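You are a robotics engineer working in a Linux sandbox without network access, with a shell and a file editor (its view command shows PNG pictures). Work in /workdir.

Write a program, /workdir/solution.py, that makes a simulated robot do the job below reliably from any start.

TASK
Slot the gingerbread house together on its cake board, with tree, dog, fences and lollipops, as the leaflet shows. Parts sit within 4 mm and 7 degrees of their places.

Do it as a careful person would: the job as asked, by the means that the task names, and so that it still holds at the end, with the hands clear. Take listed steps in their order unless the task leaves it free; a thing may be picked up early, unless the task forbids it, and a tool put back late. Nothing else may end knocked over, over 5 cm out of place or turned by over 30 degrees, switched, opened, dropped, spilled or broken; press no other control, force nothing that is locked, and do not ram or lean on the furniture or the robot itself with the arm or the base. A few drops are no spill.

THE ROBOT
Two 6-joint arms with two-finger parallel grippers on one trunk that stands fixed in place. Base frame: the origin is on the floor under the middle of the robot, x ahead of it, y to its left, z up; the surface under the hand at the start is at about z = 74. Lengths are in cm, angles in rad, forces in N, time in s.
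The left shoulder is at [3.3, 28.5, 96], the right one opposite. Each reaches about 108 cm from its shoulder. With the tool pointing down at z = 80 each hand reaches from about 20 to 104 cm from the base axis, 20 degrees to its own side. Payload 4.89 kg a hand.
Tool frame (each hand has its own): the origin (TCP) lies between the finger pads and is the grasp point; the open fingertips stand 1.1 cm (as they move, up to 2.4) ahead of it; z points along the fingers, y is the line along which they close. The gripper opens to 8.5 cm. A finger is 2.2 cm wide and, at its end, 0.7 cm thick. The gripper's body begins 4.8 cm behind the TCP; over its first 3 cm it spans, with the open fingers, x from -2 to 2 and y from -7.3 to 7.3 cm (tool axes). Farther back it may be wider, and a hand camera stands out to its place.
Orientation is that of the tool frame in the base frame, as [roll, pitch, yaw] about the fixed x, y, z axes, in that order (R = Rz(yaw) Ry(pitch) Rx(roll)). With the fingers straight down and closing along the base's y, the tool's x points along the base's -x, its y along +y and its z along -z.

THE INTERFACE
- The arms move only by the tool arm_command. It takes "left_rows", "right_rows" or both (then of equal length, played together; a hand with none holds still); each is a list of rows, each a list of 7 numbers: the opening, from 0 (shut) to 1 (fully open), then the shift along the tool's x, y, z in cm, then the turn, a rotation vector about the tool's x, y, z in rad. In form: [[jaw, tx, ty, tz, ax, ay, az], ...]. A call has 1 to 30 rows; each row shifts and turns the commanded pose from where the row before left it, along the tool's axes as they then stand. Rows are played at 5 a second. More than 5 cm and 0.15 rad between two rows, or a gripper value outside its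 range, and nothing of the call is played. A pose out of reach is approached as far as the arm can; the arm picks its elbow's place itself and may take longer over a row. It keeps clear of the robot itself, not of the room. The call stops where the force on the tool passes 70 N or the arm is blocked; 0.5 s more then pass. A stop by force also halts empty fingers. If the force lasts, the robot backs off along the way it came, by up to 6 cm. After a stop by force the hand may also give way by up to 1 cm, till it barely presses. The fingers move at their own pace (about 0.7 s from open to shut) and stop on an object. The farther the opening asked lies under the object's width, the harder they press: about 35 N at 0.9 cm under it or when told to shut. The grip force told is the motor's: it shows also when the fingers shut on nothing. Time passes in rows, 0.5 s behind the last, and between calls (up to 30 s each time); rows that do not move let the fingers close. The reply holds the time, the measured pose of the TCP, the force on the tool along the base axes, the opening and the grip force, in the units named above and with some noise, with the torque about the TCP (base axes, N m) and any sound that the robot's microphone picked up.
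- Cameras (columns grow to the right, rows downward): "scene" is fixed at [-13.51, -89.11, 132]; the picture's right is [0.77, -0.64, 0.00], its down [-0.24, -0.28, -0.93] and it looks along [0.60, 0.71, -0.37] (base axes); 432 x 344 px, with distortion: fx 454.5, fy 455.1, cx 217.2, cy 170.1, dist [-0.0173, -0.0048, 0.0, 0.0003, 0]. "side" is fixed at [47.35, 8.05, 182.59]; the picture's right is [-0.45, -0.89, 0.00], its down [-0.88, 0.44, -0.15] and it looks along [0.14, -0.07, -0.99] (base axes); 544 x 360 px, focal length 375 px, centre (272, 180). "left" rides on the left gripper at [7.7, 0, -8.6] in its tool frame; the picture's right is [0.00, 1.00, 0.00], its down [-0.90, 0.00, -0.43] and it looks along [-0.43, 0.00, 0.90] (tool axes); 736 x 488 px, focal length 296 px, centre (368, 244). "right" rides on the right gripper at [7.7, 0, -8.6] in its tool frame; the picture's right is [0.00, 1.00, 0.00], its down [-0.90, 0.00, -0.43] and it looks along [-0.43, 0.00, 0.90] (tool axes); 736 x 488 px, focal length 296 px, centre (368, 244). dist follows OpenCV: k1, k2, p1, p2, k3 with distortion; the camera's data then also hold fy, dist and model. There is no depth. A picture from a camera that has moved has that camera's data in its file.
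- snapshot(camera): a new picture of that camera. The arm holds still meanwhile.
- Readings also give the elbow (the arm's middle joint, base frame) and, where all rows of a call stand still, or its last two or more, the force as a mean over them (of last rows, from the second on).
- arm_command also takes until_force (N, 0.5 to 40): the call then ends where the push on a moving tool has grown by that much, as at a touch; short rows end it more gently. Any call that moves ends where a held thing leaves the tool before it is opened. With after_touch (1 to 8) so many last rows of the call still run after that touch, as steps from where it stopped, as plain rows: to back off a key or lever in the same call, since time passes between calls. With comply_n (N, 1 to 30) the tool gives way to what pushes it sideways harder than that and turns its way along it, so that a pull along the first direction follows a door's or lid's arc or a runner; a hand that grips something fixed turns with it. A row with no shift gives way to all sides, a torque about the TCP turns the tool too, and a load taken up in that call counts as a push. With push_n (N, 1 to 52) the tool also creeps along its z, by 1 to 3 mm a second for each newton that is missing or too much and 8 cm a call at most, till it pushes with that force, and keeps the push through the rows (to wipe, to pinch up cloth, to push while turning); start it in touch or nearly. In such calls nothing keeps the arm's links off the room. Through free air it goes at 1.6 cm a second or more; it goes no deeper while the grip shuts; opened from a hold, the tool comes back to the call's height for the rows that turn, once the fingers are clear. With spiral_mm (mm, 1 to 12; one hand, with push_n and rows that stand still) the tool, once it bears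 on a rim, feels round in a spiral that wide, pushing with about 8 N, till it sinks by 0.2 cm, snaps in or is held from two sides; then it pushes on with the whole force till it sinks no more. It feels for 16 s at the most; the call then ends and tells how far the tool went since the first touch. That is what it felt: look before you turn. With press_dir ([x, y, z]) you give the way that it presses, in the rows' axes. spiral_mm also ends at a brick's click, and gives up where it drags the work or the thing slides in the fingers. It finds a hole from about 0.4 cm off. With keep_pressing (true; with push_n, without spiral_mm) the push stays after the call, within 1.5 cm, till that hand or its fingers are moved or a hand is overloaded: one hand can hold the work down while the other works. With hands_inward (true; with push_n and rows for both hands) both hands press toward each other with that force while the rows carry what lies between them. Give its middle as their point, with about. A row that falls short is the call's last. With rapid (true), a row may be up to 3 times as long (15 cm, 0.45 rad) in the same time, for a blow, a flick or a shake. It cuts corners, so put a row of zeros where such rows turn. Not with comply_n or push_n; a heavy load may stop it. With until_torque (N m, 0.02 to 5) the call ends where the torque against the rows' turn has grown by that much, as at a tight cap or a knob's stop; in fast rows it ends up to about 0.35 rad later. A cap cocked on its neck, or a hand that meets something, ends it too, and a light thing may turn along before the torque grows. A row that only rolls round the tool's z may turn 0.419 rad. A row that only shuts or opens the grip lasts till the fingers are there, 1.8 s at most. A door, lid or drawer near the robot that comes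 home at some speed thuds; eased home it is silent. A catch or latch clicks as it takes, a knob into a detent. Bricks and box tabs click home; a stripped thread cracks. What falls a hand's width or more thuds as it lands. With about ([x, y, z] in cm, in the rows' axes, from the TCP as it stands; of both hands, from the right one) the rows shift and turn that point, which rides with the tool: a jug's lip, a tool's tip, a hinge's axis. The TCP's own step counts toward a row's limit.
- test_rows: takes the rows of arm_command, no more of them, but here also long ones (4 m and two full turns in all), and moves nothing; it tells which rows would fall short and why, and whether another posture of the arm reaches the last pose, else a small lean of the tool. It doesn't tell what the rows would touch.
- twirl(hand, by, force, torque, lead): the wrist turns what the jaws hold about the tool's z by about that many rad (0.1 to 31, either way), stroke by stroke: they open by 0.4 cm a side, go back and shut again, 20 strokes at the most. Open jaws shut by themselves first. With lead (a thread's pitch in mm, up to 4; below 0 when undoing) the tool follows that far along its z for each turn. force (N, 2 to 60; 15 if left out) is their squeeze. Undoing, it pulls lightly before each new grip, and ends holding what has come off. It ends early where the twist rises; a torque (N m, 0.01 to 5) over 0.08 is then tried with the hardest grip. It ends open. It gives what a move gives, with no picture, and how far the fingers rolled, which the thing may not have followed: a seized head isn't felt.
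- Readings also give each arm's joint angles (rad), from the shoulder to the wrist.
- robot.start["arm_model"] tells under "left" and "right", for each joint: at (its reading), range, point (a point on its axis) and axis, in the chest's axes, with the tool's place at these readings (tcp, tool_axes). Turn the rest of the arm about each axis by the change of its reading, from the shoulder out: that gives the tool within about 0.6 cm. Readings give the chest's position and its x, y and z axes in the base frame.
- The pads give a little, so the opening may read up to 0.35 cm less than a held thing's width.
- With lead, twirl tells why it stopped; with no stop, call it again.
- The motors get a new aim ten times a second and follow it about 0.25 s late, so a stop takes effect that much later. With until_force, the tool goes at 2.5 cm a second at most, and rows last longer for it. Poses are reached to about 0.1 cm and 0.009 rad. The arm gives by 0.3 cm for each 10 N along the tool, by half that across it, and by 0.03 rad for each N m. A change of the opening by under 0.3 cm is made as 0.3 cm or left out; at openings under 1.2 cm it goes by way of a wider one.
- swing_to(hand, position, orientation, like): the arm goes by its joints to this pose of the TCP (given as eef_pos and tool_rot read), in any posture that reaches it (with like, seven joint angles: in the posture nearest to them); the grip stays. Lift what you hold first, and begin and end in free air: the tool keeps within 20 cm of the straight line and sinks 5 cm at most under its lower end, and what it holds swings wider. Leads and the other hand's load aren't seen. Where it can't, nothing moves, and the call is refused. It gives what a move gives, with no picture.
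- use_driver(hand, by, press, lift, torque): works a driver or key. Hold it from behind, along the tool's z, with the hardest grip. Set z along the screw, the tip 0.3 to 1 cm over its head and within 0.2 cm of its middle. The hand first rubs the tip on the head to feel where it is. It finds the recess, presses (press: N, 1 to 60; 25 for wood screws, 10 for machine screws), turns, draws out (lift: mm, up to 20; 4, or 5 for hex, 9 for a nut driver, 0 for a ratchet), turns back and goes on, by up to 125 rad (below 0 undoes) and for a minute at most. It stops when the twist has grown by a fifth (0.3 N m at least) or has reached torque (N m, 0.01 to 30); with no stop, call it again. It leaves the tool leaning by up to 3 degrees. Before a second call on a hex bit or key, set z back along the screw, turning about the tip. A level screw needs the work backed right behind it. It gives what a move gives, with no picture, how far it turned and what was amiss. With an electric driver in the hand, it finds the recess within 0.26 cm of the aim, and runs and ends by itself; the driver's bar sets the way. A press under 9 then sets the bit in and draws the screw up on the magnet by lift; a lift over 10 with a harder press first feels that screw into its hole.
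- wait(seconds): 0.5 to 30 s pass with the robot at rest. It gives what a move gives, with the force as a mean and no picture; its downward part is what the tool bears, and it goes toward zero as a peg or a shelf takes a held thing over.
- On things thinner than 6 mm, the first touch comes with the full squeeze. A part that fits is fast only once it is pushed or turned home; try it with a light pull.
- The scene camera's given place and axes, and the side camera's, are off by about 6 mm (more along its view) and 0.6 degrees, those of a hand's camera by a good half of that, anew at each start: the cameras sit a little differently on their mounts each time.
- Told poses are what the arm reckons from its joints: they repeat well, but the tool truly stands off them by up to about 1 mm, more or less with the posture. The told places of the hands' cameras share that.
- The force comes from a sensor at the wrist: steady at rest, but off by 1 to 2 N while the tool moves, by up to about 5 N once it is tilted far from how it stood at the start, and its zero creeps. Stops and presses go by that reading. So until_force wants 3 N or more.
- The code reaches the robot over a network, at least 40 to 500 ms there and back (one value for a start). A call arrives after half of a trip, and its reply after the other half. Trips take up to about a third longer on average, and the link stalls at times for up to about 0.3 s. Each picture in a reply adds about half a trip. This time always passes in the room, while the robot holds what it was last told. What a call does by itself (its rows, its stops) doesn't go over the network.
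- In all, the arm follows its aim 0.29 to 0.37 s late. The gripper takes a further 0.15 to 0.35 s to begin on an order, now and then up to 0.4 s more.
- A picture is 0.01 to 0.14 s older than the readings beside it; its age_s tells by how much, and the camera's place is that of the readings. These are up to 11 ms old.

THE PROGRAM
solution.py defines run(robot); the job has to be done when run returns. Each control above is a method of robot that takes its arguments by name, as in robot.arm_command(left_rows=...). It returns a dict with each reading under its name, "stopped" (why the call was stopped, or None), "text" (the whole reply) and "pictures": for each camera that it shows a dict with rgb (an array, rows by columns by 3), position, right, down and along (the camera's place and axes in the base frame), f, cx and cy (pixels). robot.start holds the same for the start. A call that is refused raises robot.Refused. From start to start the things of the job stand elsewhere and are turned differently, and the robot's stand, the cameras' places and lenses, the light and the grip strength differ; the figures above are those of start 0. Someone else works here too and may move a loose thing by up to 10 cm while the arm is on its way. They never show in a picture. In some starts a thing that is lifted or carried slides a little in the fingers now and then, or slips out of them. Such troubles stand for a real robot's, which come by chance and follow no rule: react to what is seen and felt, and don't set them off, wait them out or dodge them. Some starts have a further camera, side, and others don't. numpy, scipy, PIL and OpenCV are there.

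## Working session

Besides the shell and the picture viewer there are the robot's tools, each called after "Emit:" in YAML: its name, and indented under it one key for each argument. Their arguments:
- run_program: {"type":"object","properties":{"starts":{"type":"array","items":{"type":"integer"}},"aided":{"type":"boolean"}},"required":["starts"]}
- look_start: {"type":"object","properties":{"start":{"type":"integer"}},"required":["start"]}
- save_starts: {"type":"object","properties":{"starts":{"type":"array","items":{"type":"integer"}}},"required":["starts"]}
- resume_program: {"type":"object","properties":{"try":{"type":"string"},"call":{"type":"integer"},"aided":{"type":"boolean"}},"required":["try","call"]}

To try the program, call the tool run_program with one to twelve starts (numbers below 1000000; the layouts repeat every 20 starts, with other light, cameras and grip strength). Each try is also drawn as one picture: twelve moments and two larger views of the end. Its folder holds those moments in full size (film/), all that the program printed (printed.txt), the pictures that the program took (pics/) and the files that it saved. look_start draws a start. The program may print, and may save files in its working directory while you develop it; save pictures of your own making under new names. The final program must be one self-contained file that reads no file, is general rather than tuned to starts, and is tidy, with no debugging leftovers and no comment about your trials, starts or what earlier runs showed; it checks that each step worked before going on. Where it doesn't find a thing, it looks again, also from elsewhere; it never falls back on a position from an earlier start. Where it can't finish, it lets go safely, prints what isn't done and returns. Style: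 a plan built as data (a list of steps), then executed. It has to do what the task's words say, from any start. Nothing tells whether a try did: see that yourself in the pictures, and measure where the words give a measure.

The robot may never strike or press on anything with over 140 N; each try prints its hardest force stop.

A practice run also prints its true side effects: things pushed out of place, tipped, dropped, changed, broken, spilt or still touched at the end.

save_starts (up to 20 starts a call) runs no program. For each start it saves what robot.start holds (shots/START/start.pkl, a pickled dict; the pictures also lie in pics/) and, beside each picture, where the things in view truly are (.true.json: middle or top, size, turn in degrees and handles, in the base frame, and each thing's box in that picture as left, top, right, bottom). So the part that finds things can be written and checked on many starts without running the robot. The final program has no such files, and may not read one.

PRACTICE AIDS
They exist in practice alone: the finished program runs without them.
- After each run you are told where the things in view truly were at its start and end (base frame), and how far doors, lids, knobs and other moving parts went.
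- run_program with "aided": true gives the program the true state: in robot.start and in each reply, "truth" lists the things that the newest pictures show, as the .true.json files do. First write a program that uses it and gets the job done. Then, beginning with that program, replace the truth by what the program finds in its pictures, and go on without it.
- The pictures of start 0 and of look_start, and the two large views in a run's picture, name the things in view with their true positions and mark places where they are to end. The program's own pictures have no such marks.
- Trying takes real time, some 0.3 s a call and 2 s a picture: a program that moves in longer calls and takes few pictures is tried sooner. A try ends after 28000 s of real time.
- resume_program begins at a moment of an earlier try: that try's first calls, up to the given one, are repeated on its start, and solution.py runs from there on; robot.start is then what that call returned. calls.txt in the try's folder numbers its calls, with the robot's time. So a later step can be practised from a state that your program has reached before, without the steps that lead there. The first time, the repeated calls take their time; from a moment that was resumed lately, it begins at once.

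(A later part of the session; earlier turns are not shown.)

```bash
cd /workdir; cat src/f_scene.py; cat devrun.py; cat mkres.py devres.py exp12.py
```

```text
# --------------------------------------------------------- finding things

OVERVIEWS = [((98, 16), 56, 48), ((88, 26), 44, 70), ((68, 24), 44, 82), ((52, 26), 42, 88)]
SECOND_OVERVIEWS = [((92, 38), 48, 58), ((80, 4), 46, 62), ((66, 42), 40, 75), ((56, 8), 40, 80)]
SURROUNDINGS = Solid([Prism([circle(0, 0, 12)], 0, 0.1, "table"), Prism([circle(0, 0, 22, 4)], 0, 0.1)], 4)
ARM_PLAY = doubt((0.07, 0.07, 0.07, 0.001, 0.001, 0.001))
IN_HOLE = doubt((0.02, 0.02, 0.2, 0.06, 0.06, 0.06), shift(SLOT_DEPTH / 2 * Z))
GOOD_SHARE = 0.55


class Scene:
    """Finds the things on the table and keeps their poses up to date."""

    def __init__(self, rig):
        self.rig = rig
        self.board, self.leaflet = Body(BOARD, None, "cake board"), Body(LEAFLET, None, "leaflet")
        self.racks, self.parts = new_kit()
        self.table = None
        self.random = np.random.default_rng(0)

    def knows(self, body):
        return body in self.rig.bodies

    def note(self, body):
        self.rig.bodies += [] if self.knows(body) else [body]

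    def forget(self, body):
        self.rig.bodies = [known for known in self.rig.bodies if known is not body]

    def inland(self, point):
        """How far a point is from the table's edge, seen from above."""
        return cv2.pointPolygonTest(self.table, (float(point[0]), float(point[1])), True)

    def riders(self, body):
        """The parts that stand in a rack or on the board."""
        return [part for part in self.parts if (part.packed and part.rack is body) or (body is self.board and part.step)]

    def put(self, body, place, before=None):
        """Gives a body a new pose; its riders go along."""
        before = body.pose if before is None else before
        for part in self.riders(body):
            part.pose = place @ (part.slot if part.pose is None else inverse(before) @ part.pose)
        body.pose = place

    # taking pictures

    def overview(self, stations, scatter=0.0):
        """Pictures of the whole table from high up, the hands mirroring each other to within so many cm."""
        rig, views = self.rig, []
        for ((x, y), distance, dip), (hand, side) in itertools.product(stations, zip(HANDS, (1, -1))):
            with contextlib.suppress(Trouble):
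                if not rig.held(hand):
                    target = np.array([x, side * y, TABLE]) + self.random.uniform(-scatter, scatter, 3) * (1, 1, 0)
                    rig.travel(hand, rig.viewpoint(hand, target, distance, 0, dip * DEG), FULL_OPENING)
                    views.append(rig.view(hand))
        return views

    def look_at(self, body, hands=HANDS, earlier=(), also=None):
        """A picture of a body from where much of it shows and the earlier ones weren't taken; None if there is none."""
        rig, place = self.rig, self.rig.where(body)
        prism = body.solid.shown[0]
        middle = carry(place, body.solid.middle)
        target = middle if also is None else (middle + also) / 2
        options, angles = [], np.arange(0, 360, 24) + self.random.uniform(0, 24)
        for hand, farther, angle, dip, roll in itertools.product([hand for hand in hands if not rig.held(hand)],
                                                                 (0, 6, 14), angles, (30, 50, 70), (0, np.pi)):
            distance = 17 + 0.45 * body.solid.radius + farther
            tool = rig.viewpoint(hand, target, distance, angle * DEG, dip * DEG, roll)
            along = unit(target - carry(tool, rig.nominal[hand][:3, 3]))
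            novelty = np.prod([min(1, 0.05 + np.linalg.norm(unit(target - view.camera[:3, 3]) - along)) for view in earlier])
            worth = novelty * np.sqrt(prism.seen_area(along @ place[:3, :3])) / distance / (1 + rig.arms[hand].strain(tool))
            if worth > 0 and tool[2, 3] > rig.floor + 3:
                options.append((worth, hand, tool))
        points, ranked = carry(place, body.solid.skin[::len(body.solid.skin) // 40 + 1]), []
        for worth, hand, tool in sorted(options, key=lambda option: -option[0]):
            if len(ranked) >= 5 and worth < sorted(option[0] for option in ranked)[-2]:
                break
            if rig.is_clear(hand, rig.arms[hand].posture(tool), gripper(FULL_OPENING, filled=True)):
                view = rig.view_from(hand, tool, FULL_OPENING)
                run, _ = view.cast(points - view.camera[:3, 3], [b for b in rig.bodies if b is not body] + view.grippers())
                ranked.append((worth * np.mean((run > 0.97) & view.framed(view.project(points))) ** 2, hand, tool))
        for _, hand, tool in sorted(ranked, key=lambda option: -option[0])[:5]:
            path = rig.route(hand, tool, FULL_OPENING)
            if path and rig.follow(hand, path, tool, FULL_OPENING):
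                return rig.view(hand)
        return None

    def looks_at(self, body, count, hands=HANDS, also=None):
        views = []
        for _ in range(count):
            views += filter(None, [self.look_at(body, hands, views, also)])
        return views

    # fitting

    def adjust(self, views, body, size, reaches=(6, 3, 2)):
        """Fits a body at rest that may be off by about this many cm, and returns the match."""
        before, angle = body.pose, min(size / body.solid.radius * 1.5, 0.3)
        sizes = (size, size, 0.05, 0.002, 0.002, angle)
        if isinstance(body, Part):
            sizes = (size, size, 0.01, angle, angle, angle) if body.packed else (size, size, size, angle, angle, angle)
        weights = IN_HOLE if isinstance(body, Part) and body.kind.slight and body.step else body.level_doubt(*sizes)
        match = fit(views, {body: weights}, self.rig.bodies, reaches, {view: ARM_PLAY for view in views})
        self.put(body, body.pose, before)
        return match[body]

    def trial(self, views, body, size):
        """The match and the pose that `adjust` would come to; the noted pose stays."""
        before = body.pose
        match, place = self.adjust(views, body, size), body.pose
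        self.put(body, before)
        return match, place

    def floor_under(self, point):
        """The height of the board, the rack or the table under a point."""
        for body in filter(self.knows, [self.board] + self.racks):
            if (np.abs(carry(inverse(body.pose), point)[:2]) < body.solid.outline[:, :2].max(0)).all():
                return body.pose[2, 3]
        return TABLE

    def lay_flat(self, views, part, match):
        """Takes a part to lie flat on what is under it if the views bear that out as well as its fitted pose."""
        if part.kind is STICK_KIND:
            along = part.pose[:3, 1]
            part.pose = axes(along, Z - along[2] * along, part.pose[:3, 3])
        fitted = part.pose
        ups = [up for up in part.kind.lying if up @ fitted[2, :3] > (0.985 if part.kind is STICK_KIND else 0.75)]
        floor = self.floor_under(carry(fitted, part.solid.shown[0].filling.mean(0)))
        for up in ups:
            tipped = fitted[:3, :3] @ up
            flat = about(part.middle, unit(np.cross(tipped, Z)) * np.arccos(min(tipped[2], 1))) @ fitted
            drop = floor - carry(flat, part.solid.outline)[:, 2].min()
            if abs(drop) < 0.8:
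                part.pose = shift(drop * Z) @ flat
                weights = {part: part.level_doubt(0.3, 0.3, 0.02, 0.002, 0.002, 0.1)}
                found = fit(views, weights, self.rig.bodies, (4, 2), {view: ARM_PLAY for view in views})[part]
                if found.share > match.share - 0.07:
                    return found
                part.pose = fitted
        return match

    def choose(self, views, body, guesses, size):
        """Fits the body from each guess and keeps the best; tells whether that is good enough."""
        results, before = [], body.pose
        for guess in guesses:
            self.put(body, guess)
            for view in views:
                view.error = np.eye(4)
            match = self.adjust(views, body, size, (10, 6, 3, 2) if size > 0.5 else (6, 3, 2))
            if isinstance(body, Part):
                match = self.lay_flat(views, body, match)
            matches = [match] + [self.trial(views, part, 0.4)[0] for part in self.riders(body)]
            worth = sum(m.found * m.share for m in matches) * (match.share > GOOD_SHARE)
            sunk = isinstance(body, Part) and not body.packed and not self.has_place(body, body.pose)
            results.append((worth * (0.4 if sunk else 1), body.pose))
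        worth, best = max(results, key=lambda result: result[0], default=(0, None))
        if worth > 12:
            self.put(body, best)
            self.note(body)
        elif before is not None:
            self.put(body, before)
        elif isinstance(body, Part):
            body.pose = None
        return worth > 12

    def candidates(self, views, solid, level):
        clues = [Clues(view, self.rig.bodies, {prism.tone for prism in solid.shown}) for view in views]
        return search(clues, solid, self.table, level) if views else []

    def spun(self, part, guesses):
        """Further guesses for a lollipop whose head is on the board, for there its stem has no colour to show it."""
        for guess in guesses if part.kind.slight else ():
            head = carry(guess, LOLLIPOP_HEAD * Z)
            if self.floor_under(head) == self.board.pose[2, 3]:
                head[2] = self.board.pose[2, 3] + 0.5
                poses = shift(head) @ YAWS @ turn(np.pi / 2 * X) @ shift(-LOLLIPOP_HEAD * Z)
                return [place for place in poses if self.has_place(part, place)]
        return []

    def has_place(self, part, place):
        """Whether a part could be at this pose without sinking into other things."""
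        return all(clearance(part.solid, place, body.solid, body.pose, 0.1) > -0.3
                   for body in self.rig.bodies if body.hand is None and body is not part)

    def find_part(self, views, part):
        """Looks for a part in its slot of the rack, then anywhere."""
        self.forget(part)
        packed, part.packed = part.packed, True
        if self.knows(part.rack):
            slots = [part.rack.pose @ part.slot @ flip for flip in (np.eye(4), HALF_TURN)[:3 - len(part.kind.alike)]]
            if self.choose(views, part, slots, 0.4):
                return True
        part.packed = False
        guesses = self.candidates(views, part.solid, False)
        found = self.choose(views, part, guesses + self.spun(part, guesses), 0.6)
        part.packed = packed and not found
        return found

    def find_holder(self, views, body):
        """Searches the views for a rack or the board, with what stands in it."""
        riders = self.riders(body)
        for thing in [body] + riders:
            self.forget(thing)
        places = [part.slot if body is not self.board else part.step.seat for part in riders]
        loads = [prism.moved(place[:3, 3]) for part, place in zip(riders, places) if place[0, 0] > 0.99
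                 for prism in part.solid.shown]
        guesses = self.candidates(views, Solid(body.solid.prisms + loads, 2), True)[:3]
        self.rig.bodies += riders
        for guess in guesses:
            if self.choose(views, body, [guess, guess @ HALF_TURN], 1.0):
                return True
        for part in riders:
            self.forget(part)
        return False

    def tell_gables_apart(self, views):
        """The door gable has a red sweet under its peak where the window gable has none."""
        def redness(gable):
            spots = np.array([(x, side * THICK / 2, 9.6 + z) for side in (1, -1) for x in (-0.2, 0.2) for z in (-0.2, 0.2)])
            seen = []
            for view in views:
                points = carry(gable.pose, spots)
                run, _ = view.cast(points - view.camera[:3, 3], self.rig.bodies + view.grippers())
                pixels = view.project(points)
                seen += list(likeness(sample(view.shade, pixels[None]), "red")[0, (run > 0.99) & view.framed(pixels)])
            return np.mean(seen) if seen else np.nan

        door, window = ([part for part in self.parts if part.name == name][0] for name in ("door gable", "window gable"))
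        if self.knows(door) and self.knows(window) and redness(window) > redness(door) + 0.2:
            door.name, window.name = window.name, door.name

    # the first survey

    def survey(self):
        """Finds the table, the board and the leaflet, measures how the cameras sit, then finds the rest."""
        rig = self.rig
        views = [rig.view(hand, rig.robot.start["pictures"][hand]) for hand in HANDS]
        for hand in HANDS:
            rig.line(hand, shift(max(106 - rig.aim[hand][2, 3], 0) * Z) @ rig.aim[hand])
        with rig.keeping_high():
            for stations in (OVERVIEWS, SECOND_OVERVIEWS):
                views += self.overview(stations)
                if self.find_board(views):
                    break
            else:
                raise Trouble("the cake board wasn't found")
            self.find_leaflet(views)
            self.calibrate(views)
        for rack in self.racks:
            self.find_holder(views, rack)
        for part in self.parts:
            self.find_part(views, part)
        self.tell_gables_apart(views)

    def find_board(self, views):
        """Fits the board together with the cameras' places, which are only roughly known so far."""
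        mounts, results = self.rig.mounts, []
        for hand in HANDS:
            mounts[hand].balance([view.rgb for view in views if view.hand == hand])
        self.table = table_outline(views)
        for guess in self.candidates(views, BOARD, True)[:2] if self.table is not None else ():
            for flip in (np.eye(4), HALF_TURN):
                self.board.pose = guess @ flip
                match = self.fit_cameras(views, (16, 12, 8, 4, 2))
                results.append((match.share, self.board.pose, [mounts[hand].pose for hand in HANDS]))
                for hand in HANDS:
                    mounts[hand].pose = self.rig.nominal[hand]
        best = max(results, key=lambda result: result[0], default=[0])
        if best[0] > GOOD_SHARE:
            _, self.board.pose, (mounts["left"].pose, mounts["right"].pose) = best
            self.note(self.board)
        return self.knows(self.board)

    def find_leaflet(self, views):
        """Fits the sheet's edges; its stand, which is white as well, may have drawn the guesses back."""
        sheet, results = Body(SHEET, None), []
        for guess, forward in itertools.product(self.candidates(views, SHEET, True)[:3], (0, -3, -6, 3)):
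            sheet.pose = guess @ shift(forward * X)
            weights = {sheet: sheet.level_doubt(3, 3, 0.05, 0.002, 0.002, 0.1)}
            results.append((fit(views, weights, [self.board], (24, 16, 8, 4, 2))[sheet].found, sheet.pose))
        if results:
            self.leaflet.pose = max(results, key=lambda result: result[0])[1]
            self.note(self.leaflet)

    def fit_cameras(self, views, reaches, loose_views=None):
< truncated lines 288-307 >
...e[:2], TABLE + 3))
        with rig.keeping_high():
            for stations in (None, OVERVIEWS, SECOND_OVERVIEWS)[near is None:]:
                views += self.overview(stations, 4) if stations else self.looks_at(near, 4)
                for holder in [self.board] + self.racks:
                    if holder is body or not self.knows(holder) or self.has_moved(views, holder):
                        self.find_holder(views, holder)
                if self.find_part(views, body) if isinstance(body, Part) else self.knows(body):
                    return
        raise Trouble(f"the {body.name} wasn't found")

    def has_moved(self, views, body, by=0.4):
        """Whether the views show that a body at rest isn't where it was; its noted pose stays."""
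        match, place = self.trial(views, body, 0.3)
        moved = np.linalg.norm(carry(place, body.solid.middle) - body.middle) > by
        return match.expected >= 20 and (moved or match.share < 0.4)

    def locate(self, part):
        """Measures the pose of a part at rest from close by."""
        for _ in range(3):
            if self.knows(part):
                views = self.looks_at(part, 2)
                if part.packed and self.knows(part.rack) and not self.has_moved(views, part.rack):
                    self.adjust(views, part.rack, 0.2)
                guesses = [part.pose @ twist for twist in part.kind.twists]
                if self.choose(views, part, guesses, 0.5):
                    return
            self.hunt(part)
        raise Trouble(f"the {part.name} can't be made out")

    def sighted(self, view, part):
        """Where a part is to the hand that is about to grip it, by that hand's own view."""
        before, place = part.pose, self.rig.where(part)
        sizes = (0.1, 0.1, 0.1, 0.01, 0.01, 0.01) if part.hand else (0.12, 0.12, 0.02, 0.005, 0.005, 0.015)
        level = inverse(place) @ shift(carry(place, part.solid.middle))
        if fit([view], {part: doubt(sizes, level)}, self.rig.bodies, (8, 4, 2))[part].share > 0.5:
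            place = self.rig.where(part)
        part.pose = before
        return place

    def shows(self, view, part):
        """Whether the part's colour shows in the view where the part is taken to be."""
        prism = part.solid.shown[0]
        points = carry(view.where(part), prism.filling)
        pixels = view.project(points)
        run, _ = view.cast(points - view.camera[:3, 3], view.grippers())
        seen = likeness(sample(view.shade, pixels[None]), prism.tone)[0, (run > 0.97) & view.framed(pixels)]
        return len(seen) == 0 or seen.mean() > 0.2

    def gauge(self, views, part):
        """Measures how a part sits in the fingers."""
        before, results = part.pose, []
        for slip in SLIPS:
            part.pose = slip @ before
            match = fit(views, {part: part.grip.play()}, self.rig.bodies, (12, 8, 4, 2))[part]
            results.append((match.found * match.share * (1 if results else 1.3), match.share, part.pose))
            if max(results, key=lambda result: result[0])[1] > (0.65 if len(results) == 1 else 0.75):
                break
        _, share, part.pose = max(results, key=lambda result: result[0])
        if share < 0.4:
            part.pose = before
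            raise Unseen(f"the {part.name} can't be made out in the fingers")
        part.grip = replace(part.grip, tool=inverse(part.pose))

    def line_up(self, views, part, holder):
        """Measures a held part and the board or rack under it together, so that they are right to each other."""
        before = holder.pose
        free = {part: part.grip.play() * (36 if part.kind.slight else 1), holder: doubt((0.2, 0.2, 0.1, 0.001, 0.001, 0.02))}
        fit(views, free, self.rig.bodies, (6, 3, 2), {view: ARM_PLAY / 4 for view in views if view.hand != part.hand})
        self.put(holder, holder.pose, before)
        part.grip = replace(part.grip, tool=inverse(part.pose))


SLIPS = [shift(x, 0, z) @ about(1.3 * Z, angle * DEG * Y) for angle in (0, 12, -12, 26, -26)
         for x, z in ((0, 0), (0, 0.9), (0, -0.9), (0.9, 0), (-0.9, 0))]


class Unseen(Trouble):
    """A held part doesn't show as it should."""


class Moved(Trouble):
    """A thing isn't where it was."""

    def __init__(self, body):
        super().__init__(f"the {body.name} isn't where it was")
        self.body = body
import pickle as _pk, time as _tm, re as _re, traceback as _tb
np.set_printoptions(precision=2,suppress=True,linewidth=200)
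_LOG=[]; _S=dict(calls=0,depth=0,rig=None,builder=None); _F=open('trace.txt','w')
def _t(*a): print(f"[{_S['calls']}]"+' '*_S['depth'],*a,file=_F,flush=True)
def _d(a,b):
    s=to_step(inverse(a)@b); return f"{s[:3].round(2)}{np.degrees(s[3:]).round(1)}".replace('  ',' ')
def _desc(s): return f"{s.hand[0]}{'' if s.place is None else '/%d'%np.degrees(np.arccos(-s.tool[2,2].clip(-1,1)))}:w{s.grip.pinch.width}:{s.cost:.1f}+{s.crowding or 0:.1f}"
class _Robot:
    def __init__(s,r): s.r=r; s.start=r.start; s.Refused=r.Refused
    def snapshot(s,**k): _S['calls']+=1; return s.r.snapshot(**k)
    def arm_command(s,**k):
        _S['calls']+=1; r=s.r.arm_command(**k); h='left' if 'left_rows' in k else 'right'
        o={a:b for a,b in k.items() if 'rows' not in a and a!='press_dir'}
        extra=[l for l in r['text'].split('\n') if l.strip() and not _re.match(r'(time|left_|right_|chest|truth)',l)]
        if r['stopped'] or any('ound' in l or 'heard' in l for l in extra):
            _t('cmd',h,o,'pos',np.array(r[h+'_eef_pos']),'F',np.array(r[h+'_contact_force']),'w',r[h+'_grip_width'],'|',(r['stopped'] or '')[:60],'|',' '.join(extra)[:260] if 'push_n' in o or not r['stopped'] or 'ound' in r['text'] else '')
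        _S['last']=r; return r
_oldview=Rig.view
def _view(self,hand,picture=None):
    v=_oldview(self,hand,picture); sc=_S['builder'].scene
    _LOG.append(dict(hand=hand,call=_S['calls'] if picture is None else 0,f=v.focal,tools=v.tools,openings=v.openings,mount=v.mount.pose.copy(),nominal=self.nominal[hand],gains=v.mount.gains,time=self.reading['time'],
        bodies=[(k,b.name,b.pose.copy(),b.hand,b in self.bodies) for k,b in enumerate([sc.board,sc.leaflet]+sc.racks+sc.parts) if b.pose is not None],truth=self.reading.get('truth')))
    v.number=len(_LOG)-1
    return v
Rig.view=_view
_oldfit=fit
def fit(views,free,*a,**k):
    first={b:b.pose for b in free}; m=_oldfit(views,free,*a,**k)
    _t('fit',[v.number for v in views] if len(views)<7 else len(views),*[f"{b.name} {m[b].found}/{m[b].expected}={m[b].share:.2f} {_d(first[b],b.pose)}" for b in free])
    return m
def _wrap(cls,name,before=None,after=None):
    old=getattr(cls,name)
    def new(s,*a,**k):
        _t(name,*(before(s,*a,**k) if before else ())); _S['depth']+=1
        try: r=old(s,*a,**k)
        except Trouble as e: _t('TROUBLE',e); raise
        finally: _S['depth']-=1
        if after: _t(' ->',*after(s,r,*a,**k))
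        return r
    setattr(cls,name,new)
def _truth(rig,body):
    key={'wall':'gingerbread wall','dog':'gingerbread dog','fence':'gingerbread fence'}.get(body.name,body.name)
    T=[t for t in rig.reading.get('truth') or [] if t['name']==key]
    if not T or body.pose is None: return ()
    m=carry(rig.where(body),body.solid.middle); t=min(T,key=lambda t:np.linalg.norm(m-t['centre']))
    return 'vs truth',(m-t['centre']).round(2),'tilt',t['tilt']
_n=lambda s,*a,**k:[x.name for x in a if isinstance(x,Body)]+[x for x in a if isinstance(x,str)]
_wrap(Builder,'carry_out',lambda s,st:(st.part,'t=%.0f cpu=%.0f'%(s.rig.reading['time'],_tm.process_time())))
_oldchain=Planner.course
def _chain(s,part,step):
    t=_tm.process_time(); r=_oldchain(s,part,step)
    import sys
    if sys._getframe(1).f_code.co_name in('pick_up','deliver'): _t('chain','' if r[0] is step else 'STOPOVER',*map(_desc,r[1] or ()),'cpu %.1f'%(_tm.process_time()-t))
    return r
Planner.course=_chain
_oldplay=Rig.play
def _play(s,hand,poses,*a,**k):
    r=_oldplay(s,hand,poses,*a,**k)
    if not r and poses and not s.reading['stopped']: _t('SHORT',hand,_d(poses[-1],s.tool(hand)),s.force(hand),len(poses),a,k,s.reading['text'][-400:].replace('\n',' '))
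    return r
Rig.play=_play
_oldpinch=Builder.pinch
def _pinch(s,hand,*a):
    c=_S['calls']; T=s.rig.tool(hand); f=s.rig.force(hand); e=_d(s.rig.aim[hand],T); seq=[]; so=s.rig.set_opening
    def spy(h,o):
        r=so(h,o)
        if o<a[0].width: seq.append(f"{o:.2f}>{s.rig.opening(h)}/{s.rig.grip_force(h)}"+'!'*(not r))
        return r
    s.rig.set_opening=spy
    try: r=_oldpinch(s,hand,*a)
    finally: del s.rig.set_opening
    _t('seq',*seq); _t('pinch',r,'tries',(_S['calls']-c+1)//2,'err before',e,'moved',_d(T,s.rig.tool(hand)),'dF',(s.rig.force(hand)-f).round(1)); return r
Builder.pinch=_pinch
_wrap(Scene,'line_up',None,lambda s,r,v,p,h:_truth(s.rig,p)); _wrap(Builder,'put_down',_n)
_wrap(Builder,'grasp',_n,lambda s,r,h,*a:('width',s.rig.opening(h),'grip',s.rig.grip_force(h),s.rig.force(h)))
_wrap(Builder,'lay_down',_n,lambda s,r,*a:(r,)); _wrap(Builder,'set_in',_n,lambda s,r,*a:(r,))
_wrap(Builder,'hand_over',_n); _wrap(Builder,'draw_clear',_n)
_oldlower=Builder.lower
def _lower(s,part,step,goal):
    rig=s.rig; seat=goal@part.pose; notes=[]; play=rig.play; hand=part.hand; f0=rig.force(hand)
    def spy(h,poses,*a,**k):
        r=play(h,poses,*a,**k)
        if k.get('rest'):
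            st=to_step(inverse(seat)@rig.where(part)); f=(rig.force(h)-f0)@seat[:3,:3]
            notes.append(f"    {st[0]:5.2f} {st[1]:5.2f} {st[2]:5.2f} rot {np.degrees(st[3:]).round(2)} F {f.round(1)} g {rig.grip_force(h)}")
        return r
    rig.play=spy; _t('lower',part.name)
    try: return _oldlower(s,part,step,goal)
    finally: del rig.play; print('\n'.join(notes),file=_F,flush=True)
Builder.lower=_lower
_wrap(Builder,'is_seated',_n,lambda s,r,v,p:(r,*_truth(s.rig,p)))
_wrap(Builder,'inspect'); _wrap(Builder,'recover')
_wrap(Scene,'locate',_n,lambda s,r,p:(p.middle,*_truth(s.rig,p)))
_wrap(Scene,'hunt',_n); _wrap(Scene,'find_holder',_n,lambda s,r,v,b:(r,)); _wrap(Scene,'find_part',_n,lambda s,r,v,p:(r,*_truth(s.rig,p)))
_wrap(Rig,'full_grip',None,lambda s,r,h:(r,)); _wrap(Scene,'sighted',None,lambda s,r,v,p:(_d(s.rig.where(p),r),))
_wrap(Scene,'has_moved',_n,lambda s,r,*a:(r,))
_wrap(Scene,'gauge',_n,lambda s,r,v,p,**k:_truth(s.rig,p))
_wrap(Scene,'survey',None,lambda s,r:('leaflet',None if s.leaflet.pose is None else (s.leaflet.middle,np.degrees(to_step(s.leaflet.pose)[5])),*_truth(s.rig,s.leaflet),[_d(s.rig.nominal[h],s.rig.mounts[h].pose) for h in HANDS]))
_init=Builder.__init__
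def _newinit(s,robot,plan): _S['builder']=s; _init(s,robot,plan)
Builder.__init__=_newinit
_run=run
def run(robot):
    try: _run(_Robot(robot))
    except Exception: _t(_tb.format_exc()); raise
    finally: _t('end cpu',_tm.process_time()); _pk.dump(_LOG,open('log.pkl','wb'))
_oldcreep=creep
def creep(*a):
    r=_oldcreep(*a); _t('creep %.2f'%r); return r
_oldplant=Builder.plant
def _plant(s,part,step,goal):
    global _oldlower
    keep,_oldlower=_oldlower,_oldplant
    try: return _lower(s,part,step,goal)
    finally: _oldlower=keep
Builder.plant=_plant
"""mkres.py RUN CALL [extra.py]: solution.py that goes on from that call of a devrun try with the state as believed then"""
import sys,pickle,base64,glob,zlib,numpy as np
from build import text
run,call=sys.argv[1],int(sys.argv[2]); d=glob.glob(f'/workdir/runs/{run}')[0]
L=pickle.load(open(d+'/log.pkl','rb'))
k=min([i for i,l in enumerate(L) if l['call']>call] or [len(L)-1]) if '+' in sys.argv else max(i for i,l in enumerate(L) if l['call']<=call)
st=pickle.load(open(f"/workdir/shots/{int(d.split('start')[1])%20}/start.pkl",'rb'))
ls=lambda x: x.tolist() if isinstance(x,np.ndarray) else x
cams={h:{n:ls(v) for n,v in [l for l in L if l['hand']==h][-1].items() if n in('mount','nominal','gains','f')} for h in('left','right')}
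state=dict(cams=cams,bodies=[tuple(map(ls,b)) for b in L[k]['bodies']],arm_model=st['arm_model'],strength=float([x for x in open(d+'/trace.txt').read().split('full_grip')[1].split('->')[1].split()][0]) if 'full_grip' in open(d+'/trace.txt').read() else 30)
t=text()+'\n\n'+open('devrun.py').read()+'\nimport json\n_STATE=json.loads(%r)\n'%__import__('json').dumps(state,default=ls)+open('devres.py').read()
for e in sys.argv[3:]:
    if e!='+': t+='\n\n'+open(e).read()
open('/workdir/lib.py','w').write(text()); open('/workdir/solution.py','w').write(t); print('view',k,'call',L[k]['call'],[(b[1],b[3]) for b in L[k]['bodies'] if b[3]])
def _restore(robot):
    s=dict(robot.start); s['arm_model']=_STATE['arm_model']; s['pictures']={}
    for h,c in _STATE['cams'].items():
        C=from_reading(s[h+'_eef_pos'],s[h+'_tool_rot'])@np.array(c['nominal'])
        s['pictures'][h]=dict(rgb=np.zeros((488,736,3),np.uint8),f=c['f'],cx=368,cy=244,down=C[:3,1],along=C[:3,2],position=C[:3,3])
    robot.start=s; b=Builder(robot,PLAN); sc=b.scene; b.strength=dict.fromkeys(HANDS,_STATE['strength'])
    for h,c in _STATE['cams'].items(): b.rig.mounts[h]=Mount(np.array(c['mount']),.15,np.float32(c['gains']))
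    allb=[sc.board,sc.leaflet]+sc.racks+sc.parts
    sc.table=cv2.convexHull(np.float32([(38,-56),(38,56),(125,56),(125,-56)]))
    for i,n,p,hd,known in _STATE['bodies']:
        x=allb[i]; x.pose=np.array(p); x.name=n; x.hand=hd
        if known: b.rig.bodies.append(x)
    for p in sc.parts:
        if p.pose is None: continue
        if p.hand:
            q=p.pose; g=min(p.kind.grips,key=lambda g:np.dot(gap(g.tool,inverse(q)),(1,3))); p.take(p.hand,replace(g,tool=inverse(q)))
            b.rig.order[p.hand]=g.pinch.width-g.pinch.under; continue
        if p.rack and not is_near(p.pose,p.rack.pose@p.slot,1,4): p.packed=False
        for st in PLAN:
            if st.part==p.name and np.linalg.norm((sc.board.pose@st.seat-p.pose)[:3,3])<.7: p.step=st
    return b
def _go(b):
    for step in b.undone(): b.carry_out(step)
    b.inspect()
def _run(robot):
    b=_restore(robot)
    try: _go(b)
    except Trouble as e: print('Stopping',e)
    b.finish(); print('undone',[s.part for s in b.undone()])
def _go(b):
    q=b.scene.parts[12]; q.pose=axes(Z,unit(np.array([.79,.61,0])),np.array([54.63,-8.89,77.1]))@shift(-q.solid.middle)
    rig=b.rig; p=b.scene.parts[12]
    def tr():
        rig.view(h); return [t['centre'] for t in rig.reading['truth'] if t['name']==p.name]
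    h,tool,way=next(b.planner.drags(p)); print(h,tool[:3,3],tool[:3,2],tool[:3,0],way)
    st=lambda n:print(n,rig.tool(h)[:3,3]-tool[:3,3],rig.force(h),rig.reading['stopped'],tr(),flush=True)
    rig.make_way(h,[tool,shift(way)@tool],0)
    rig.travel(h,tool@BACK,0.1); st('back')
    rig.line(h,tool@shift(0,0,-.3),.5,rest=4,until_force=4); st('near')
    rig.play(h,[],rest=6,push_n=4); st('pressed'); b.scene.look_at(p,[other(h)])
    rig.line(h,shift(way/3)@rig.aim[h],.25,push_n=4); st('third'); rig.view(other(h))
    rig.line(h,shift(way*2/3)@rig.aim[h],.25,push_n=4); st('all'); rig.view(other(h))
```

```bash
cd /workdir; sed -n 95,420p src/d_motion.py; sed -n 280,312p src/f_scene.py
```

```text
        position = wrist + self.wrist_offset * side + self.link * link_axis + self.hand * tool_z
        return axes(np.cross(link_axis, tool_z), tool_z, position) @ turn(posture[5] * Z)

    def balls(self, posture):
        """Balls that cover the arm up to the gripper, as rows of centre and radius."""
        side, elbow, wrist, link_axis, tool_z = self._chain(posture)
        knuckle = wrist + self.wrist_offset * side
        centre = knuckle + self.link * link_axis
        inward = np.sign(self.wrist_offset) * side
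        rods = [(self.base + self.upper_offset * side, elbow + self.upper_offset * side, 7.0, 6),
                (elbow + self.fore_offset * side, wrist + self.fore_offset * side, 5.2, 9),
                (wrist - 2 * inward, knuckle, 4.8, 4), (knuckle - 2 * link_axis, centre, 4.8, 4),
                (centre - 2 * tool_z, centre + 9 * tool_z, 4.6, 4)]
        return np.vstack([np.c_[np.linspace(a, b, count), np.full(count, radius)] for a, b, radius, count in rods])


class Rig:
    """The robot and what it knows of the things around it."""

    def __init__(self, robot):
        self.robot = robot
        self.reading = robot.start
        chest = np.array(robot.start["chest position"])
        self.arms = {hand: Arm(robot.start["arm_model"][hand], chest) for hand in HANDS}
        self.aim = {hand: self.tool(hand) for hand in HANDS}
        self.order = {hand: min(self.opening(hand), FULL_OPENING) for hand in HANDS}
        self.nominal = {hand: inverse(self.tool(hand)) @ self._camera(robot.start["pictures"][hand]) for hand in HANDS}
        self.mounts = {hand: Mount(self.nominal[hand]) for hand in HANDS}
        self.bodies = []
        self.floor = TABLE
        self.slipped = dict.fromkeys(HANDS, False)

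    # readings

    def tool(self, hand):
        return from_reading(self.reading[f"{hand}_eef_pos"], self.reading[f"{hand}_tool_rot"])

    def opening(self, hand):
        return self.reading[f"{hand}_grip_width"]

    def force(self, hand):
        return np.array(self.reading[f"{hand}_contact_force"])

    def grip_force(self, hand):
        return self.reading[f"{hand}_grasp_force"]

    def where(self, body):
        return body.pose if body.hand is None else self.tool(body.hand) @ body.pose

    def held(self, hand):
        return [body for body in self.bodies if body.hand == hand]

    @staticmethod
    def _camera(picture):
        return axes(picture["down"], picture["along"], picture["position"])

    def view(self, hand, picture=None):
        picture = picture or self.robot.snapshot(camera=hand)["pictures"][hand]
        return self.view_from(hand, self._camera(picture) @ inverse(self.nominal[hand]), self.opening(hand), picture)

    def view_from(self, hand, tool, opening, picture=None):
        """The view from this tool pose; without a picture it serves to tell what would be in sight."""
        tools = {other(hand): self.tool(other(hand)), hand: tool}
        openings = {other(hand): self.opening(other(hand)), hand: opening}
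        openings = {name: width + 0.2 * bool(self.held(name)) for name, width in openings.items()}
        return View(hand, picture or self.robot.start["pictures"][hand], tools, openings, self.mounts[hand])

    # commands

    def play(self, hand, poses, opening=None, rest=0, **options):
        """Leads the tool through the poses.  Returns False if the robot stopped on the way."""
        if opening is not None:
            self.order[hand] = float(np.clip(opening, 0, FULL_OPENING))
        jaw, rows, last = self.order[hand] / FULL_OPENING, [], self.aim[hand]
        for target in poses:
            distance, angle = gap(last, target)
            count = int(max(distance / 4.5, angle / 0.14)) + 1
            for goal in [between(last, target, (k + 1) / count) for k in range(count)]:
                rows.append([jaw, *map(float, to_step(inverse(last) @ goal))])
                last = goal
        rows += [[jaw, 0, 0, 0, 0, 0, 0]] * rest
        for first in range(0, len(rows), 30):
            self.reading = self.robot.arm_command(**{f"{hand}_rows": rows[first:first + 30]}, **options)
            if self.reading["stopped"]:
                self.slipped[hand] |= "left the tool" in self.reading["stopped"]
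                break
        distance, angle = gap(last, self.tool(hand))
        arrived = not self.reading["stopped"] and distance < 0.6 and angle < 0.05
        self.aim[hand] = last if arrived and "push_n" not in options and "comply_n" not in options else self.tool(hand)
        return arrived

    def line(self, hand, goal, step=3.0, **options):
        """Moves the tool straight to a pose, by so many cm a row."""
        start = self.aim[hand]
        count = int(gap(start, goal)[0] / step) + 1
        return self.play(hand, [between(start, goal, (k + 1) / count) for k in range(count)], **options)

    def set_opening(self, hand, opening):
        self.slipped[hand] = False
        return self.play(hand, [], opening, rest=5)

    def full_grip(self, hand):
        """The force with which the empty fingers shut; a light grip is a share of that."""
        opening = self.order[hand]
        self.set_opening(hand, 0)
        force = self.grip_force(hand)
        self.set_opening(hand, opening)
        return force

    def home_in(self, hand, goal, way, points):
        """Comes to a pose against `way`, again with a correction while points that ride with the tool miss their line.

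        Returns the pose that has to be ordered for it.
        """
        order = goal
        for _ in range(4):
            self.line(hand, shift(0.5 * way) @ order, 1.0)
            self.line(hand, order, 0.25, rest=4)
            miss = carry(self.tool(hand), points) - carry(goal, points)
            if np.linalg.norm(np.cross(miss, way), axis=1).max() < 0.03:
                break
            if np.linalg.norm(np.cross(miss - miss.mean(0), way), axis=1).max() < 0.025:
                order = shift(-0.7 * miss.mean(0)) @ order
            else:
                order = order @ between(np.eye(4), inverse(self.tool(hand)) @ goal, 0.8)
        return self.aim[hand]

    # clearances

    def hand_room(self, tool, shape, load=(), ignore=(), within=2.0):
        """The least gap between the things at rest and a gripper of this shape at this pose, with its load."""
        movers = [(shape, tool)] + [(solid, tool @ offset) for solid, offset in load]
        room = min(within, min(carry(place, solid.skin)[:, 2].min() for solid, place in movers) - self.floor)
        for body in self.bodies:
            if body.hand is None and body not in ignore:
                for solid, place in movers:
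                    room = min(room, clearance(solid, place, body.solid, body.pose, max(room, 0.01)))
        return room

    def _balls(self, hand, posture, load):
        """Balls that cover an arm's links, and balls that cover its gripper and its load."""
        tool = self.arms[hand].tool(posture)
        fingers = np.array([[0, 0, -11, 4.6], [0, 3.5, -6, 3.2], [0, -3.5, -6, 3.2], [0, 3, -0.5, 2.8],
                            [0, -3, -0.5, 2.8], [8.4, 0, -10.2, 3.3], [-4, 0, -10.2, 3.0]])
        extra = [np.r_[carry(tool @ offset, solid.middle), solid.radius] for solid, offset in load]
        return self.arms[hand].balls(posture), np.vstack([np.c_[carry(tool, fingers[:, :3]), fingers[:, 3]], *extra])

    def load(self, hand):
        return [(body.solid, body.pose) for body in self.held(hand)]

    def arm_room(self, hand, posture):
        """The least gap between the arm's links and the things at rest."""
        balls = self.arms[hand].balls(posture)[6:]
        room = (balls[:, 2] - balls[:, 3]).min() - self.floor
        for body in self.bodies:
            local = carry(inverse(body.pose), balls[:, :3])
            if body.hand is None and np.linalg.norm(local - body.solid.middle, axis=1).min() < body.solid.radius + 9:
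                room = min(room, (body.solid.distance(local, 9) - balls[:, 3]).min())
        return room

    def links_room(self, hand, posture, opposite):
        """The least gaps between the two arms: where a link is concerned, and roughly between the hands."""
        def room(a, b):
            return (np.linalg.norm(a[:, None, :3] - b[:, :3], axis=2) - a[:, 3:] - b[:, 3]).min()

        links, end = self._balls(hand, posture, self.load(hand))
        far_links, far_end = self._balls(other(hand), opposite, self.load(other(hand)))
        for balls in (links, far_links):
            balls[:15, 3] += ARM_MARGIN
        return min(room(links, far_links), room(links, far_end), room(end, far_links)), room(end, far_end)

    def arms_room(self, hand, posture, shape):
        """The least gap between this arm and the other one as it stands, with their loads."""
        name = other(hand)
        links, hands = self.links_room(hand, posture, self.arms[name].posture(self.tool(name), False))
        if hands < 3:
            tool = self.arms[hand].tool(posture)
            mine = [(shape, np.eye(4))] + self.load(hand)
            theirs = [(gripper(self.opening(name)), np.eye(4))] + self.load(name)
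            hands = min(clearance(a, tool @ a_pose, b, self.tool(name) @ b_pose)
                        for a, a_pose in mine for b, b_pose in theirs)
        return min(links, hands)

    def is_clear(self, hand, posture, shape, room=ROOM):
        return (self.arms_room(hand, posture, shape) > room and self.arm_room(hand, posture) > min(room, 1.5)
                and self.hand_room(self.arms[hand].tool(posture), shape, self.load(hand), within=max(room, 0) + 0.1) > room)

    # paths

    def escape(self, hand, tool, opening, shape, ways):
        """The nearest pose on a straight, clear line from this one where a gripper of that shape has room all round."""
        arm, slim = self.arms[hand], gripper(opening)
        inward = unit((arm.base - tool[:3, 3]) * (1, 1, 0))
        least = min(self.hand_room(tool, slim, self.load(hand)), 0.6) - 0.3
        back = -tool[:3, 2]
        for way in (*ways, *((Z, back) if self.held(hand) else (back, Z)), unit(Z + 0.5 * inward), unit(Z + 2 * inward)):
            for run in range(21):
                posture = arm.posture(shift(run * way) @ tool, run > 0)
                if posture is None or run and not self.is_clear(hand, posture, slim, least):
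                    break
                if self.is_clear(hand, posture, shape):
                    return shift(run * way) @ tool
        return None

    def _stretch(self, hand, first, last):
        arm = self.arms[hand]
        distance, _ = gap(arm.tool(first), arm.tool(last))
        change = np.abs(last - first)
        count = int(max(distance / 2.5, np.linalg.norm([change[0] + change[5], change[3], change[4]]) / 0.1)) + 1
        return [first + (last - first) * (k + 1) / count for k in range(count)]

    def route(self, hand, goal, opening, ways=(), tries=0):
        """Tool poses through free air from near the hand to near the goal, or None; so many detours may be tried."""
        arm, shape = self.arms[hand], gripper(opening, filled=not self.held(hand))
        start = self.escape(hand, self.aim[hand], self.opening(hand),
                            gripper(max(opening, self.opening(hand)), filled=not self.held(hand)), ways)
        end = None if start is None else self.escape(hand, goal, opening, shape, ways)
        if end is None:
            return None
        first, last = arm.posture(start, False), arm.posture(end, False)

        def through(stops):
            return [p for a, b in zip(stops, stops[1:]) if np.abs(a - b).max() > 1e-3 for p in self._stretch(hand, a, b)]

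        def passable(*stops):
            postures = through(stops)
            return all(arm.tool(postures[k])[0, 3] > 25 and self.is_clear(hand, postures[k], shape, ROOM - 0.2)
                       for k in sorted(range(len(postures)), key=lambda k: (k % 4, k)))

        def raised(tool, height):
            for back in (0, 4, 10, 18):
                toward = unit((arm.base - tool[:3, 3]) * (1, 1, 0))
                posture = arm.posture(shift(max(height - tool[2, 3], 0) * Z + back * toward) @ tool)
                if posture is not None:
                    return posture

        low, home = min(start[2, 3], end[2, 3]), arm.posture(self.home(hand))
        plans = [[first, last]]
        plans += [[first, raised(start, low + rise), raised(end, low + rise), last] for rise in (3, 6, 10, 15, 21, 28)]
        plans += [[first, raised(start, height), home, raised(end, height), last] for height in (low + 6, 104, 112)]
        for stops in itertools.chain(plans, arm.detours(first, last, passable, tries)):
            if all(stop is not None for stop in stops) and passable(*stops):
                return [start] + [arm.tool(posture) for posture in through(stops)[:-1]] + [end]
        return None

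    def follow(self, hand, path, goal, opening=None):
        """Goes straight to a route's first pose, sets the fingers, takes the route and goes straight on to the goal."""
        if gap(self.aim[hand], path[0])[0] > 0.1 and not self.line(hand, path[0], 1.5):
            return False
        if gap(path[-1], goal)[0] < 0.1:
            arrived = self.play(hand, path, opening, rest=4)
        else:
            arrived = self.play(hand, path, opening, rest=1) and self.line(hand, goal, 1.5, rest=4)
        self.true_up(hand)
        return arrived

    def true_up(self, hand):
        """The pose summed up from the rows drifts off the robot's own; at rest in free air it is drawn to the reading."""
        drift = to_step(inverse(self.aim[hand]) @ self.tool(hand))
        self.aim[hand] = self.aim[hand] @ from_step(drift * np.repeat([0.8, 0.2], 3))

    def home(self, hand):
        return shift(44, 40 if hand == "left" else -40, 104) @ DOWN

    def berth(self, hand):
        """Where a hand waits so that the other can reach across."""
        return shift(40, 58 if hand == "left" else -58, 106) @ DOWN

    def travel(self, hand, goal, opening=None, ways=()):
        """Takes the hand to a pose; the other arm, if it is empty, makes way where it has to.

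        Close to things it moves in straight lines, along one of the `ways` if it may be.
        """
        name, width = other(hand), opening or self.opening(hand)
        posture = self.arms[hand].posture(goal)
        if posture is None:
            raise Trouble(f"the {hand} hand can't reach where it has to go")
        free = self.held(name) or self.arms_room(hand, posture, gripper(width)) > ROOM
        path = self.route(hand, goal, width, ways) if free else None
        arrived = path and self.follow(hand, path, goal, opening)
        if not arrived and not (path and self.reading["stopped"]):
            if not self.held(name):
                self.park(name)
            path = self.route(hand, goal, width, ways, DETOURS)
            if path is None:
                raise Trouble(f"the {hand} hand finds no clear way")
            arrived = self.follow(hand, path, goal, opening)
        if not arrived:
            raise Trouble(f"the {hand} hand didn't get there: {self.reading['stopped'] or 'it fell short'}")

    def park(self, hand):
        if max(gap(self.aim[hand], self.berth(hand))) < 0.01:
            return True
        path = self.route(hand, self.berth(hand), self.opening(hand), tries=DETOURS)
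        return bool(path) and self.follow(hand, path, self.berth(hand))

    def has_room(self, hand, tool):
        """Whether the arm's links clear the things at rest and the other arm in its berth."""
        posture, name = self.arms[hand].posture(tool), other(hand)
        return self.arm_room(hand, posture) > 1 and min(
            self.links_room(hand, posture, self.arms[name].posture(self.berth(name)))) > ROOM + 1

    def make_way(self, hand, tools, opening):
        """Parks the other arm if this one would come too near it at one of the tool poses."""
        postures = [self.arms[hand].posture(tool, False) for tool in tools]
        if min(self.arms_room(hand, posture, gripper(opening)) for posture in postures) < 2 and not self.park(other(hand)):
            raise Trouble(f"the {other(hand)} arm can't make way")

    @contextlib.contextmanager
    def keeping_high(self):
        """Keeps the hands above anything that may stand on the table unseen."""
        for hand in HANDS:
            if self.tool(hand)[2, 3] < 100:
                self.park(hand)
        self.floor = TABLE + 16
        try:
            yield
        finally:
            self.floor = TABLE

    def viewpoint(self, hand, target, distance, azimuth, dip, roll=0.0):
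        """The tool pose whose camera looks at the target toward this azimuth, dipping so far under the level."""
        along = np.array([np.cos(azimuth) * np.cos(dip), np.sin(azimuth) * np.cos(dip), -np.sin(dip)])
        right = np.array([-np.sin(azimuth), np.cos(azimuth), 0])
        camera = axes(np.cross(along, right), along, target - distance * along) @ turn(roll * Z) @ turn(-0.15 * X)
        return camera @ inverse(self.nominal[hand])
            sheet.pose = guess @ shift(forward * X)
            weights = {sheet: sheet.level_doubt(3, 3, 0.05, 0.002, 0.002, 0.1)}
            results.append((fit(views, weights, [self.board], (24, 16, 8, 4, 2))[sheet].found, sheet.pose))
        if results:
            self.leaflet.pose = max(results, key=lambda result: result[0])[1]
            self.note(self.leaflet)

    def fit_cameras(self, views, reaches, loose_views=None):
        mounts = {mount: doubt((0.4, 0.4, 0.4, 0.008, 0.008, 0.008)) for mount in self.rig.mounts.values()}
        weights = {self.board: doubt((1, 1, 0.03, 0.001, 0.001, 0.05))}
        return fit(views, weights, [], reaches, loose_views, mounts)[self.board]

    def calibrate(self, views):
        """Adds views of the board from all round and fits the cameras' places to them."""
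        for hand in HANDS:
            self.rig.park(other(hand))
            views += self.looks_at(self.board, 5, [hand])
        self.fit_cameras(views, (8, 4, 2))
        for mount in self.rig.mounts.values():
            mount.margin = 0.15
        self.fit_cameras(views, (3, 2), {view: doubt((0.04, 0.04, 0.04, 0.0005, 0.0005, 0.0005)) for view in views})

    # keeping track

    def hunt(self, body):
        """Searches for a thing that isn't where it was: round that place first, then over the whole table."""
        rig, views = self.rig, []
        near = None if body.pose is None else Body(SURROUNDINGS, shift(*body.middle[:2], TABLE + 3))
        with rig.keeping_high():
            for stations in (None, OVERVIEWS, SECOND_OVERVIEWS)[near is None:]:
                views += self.overview(stations, 4) if stations else self.looks_at(near, 4)
                for holder in [self.board] + self.racks:
                    if holder is body or not self.knows(holder) or self.has_moved(views, holder):
```

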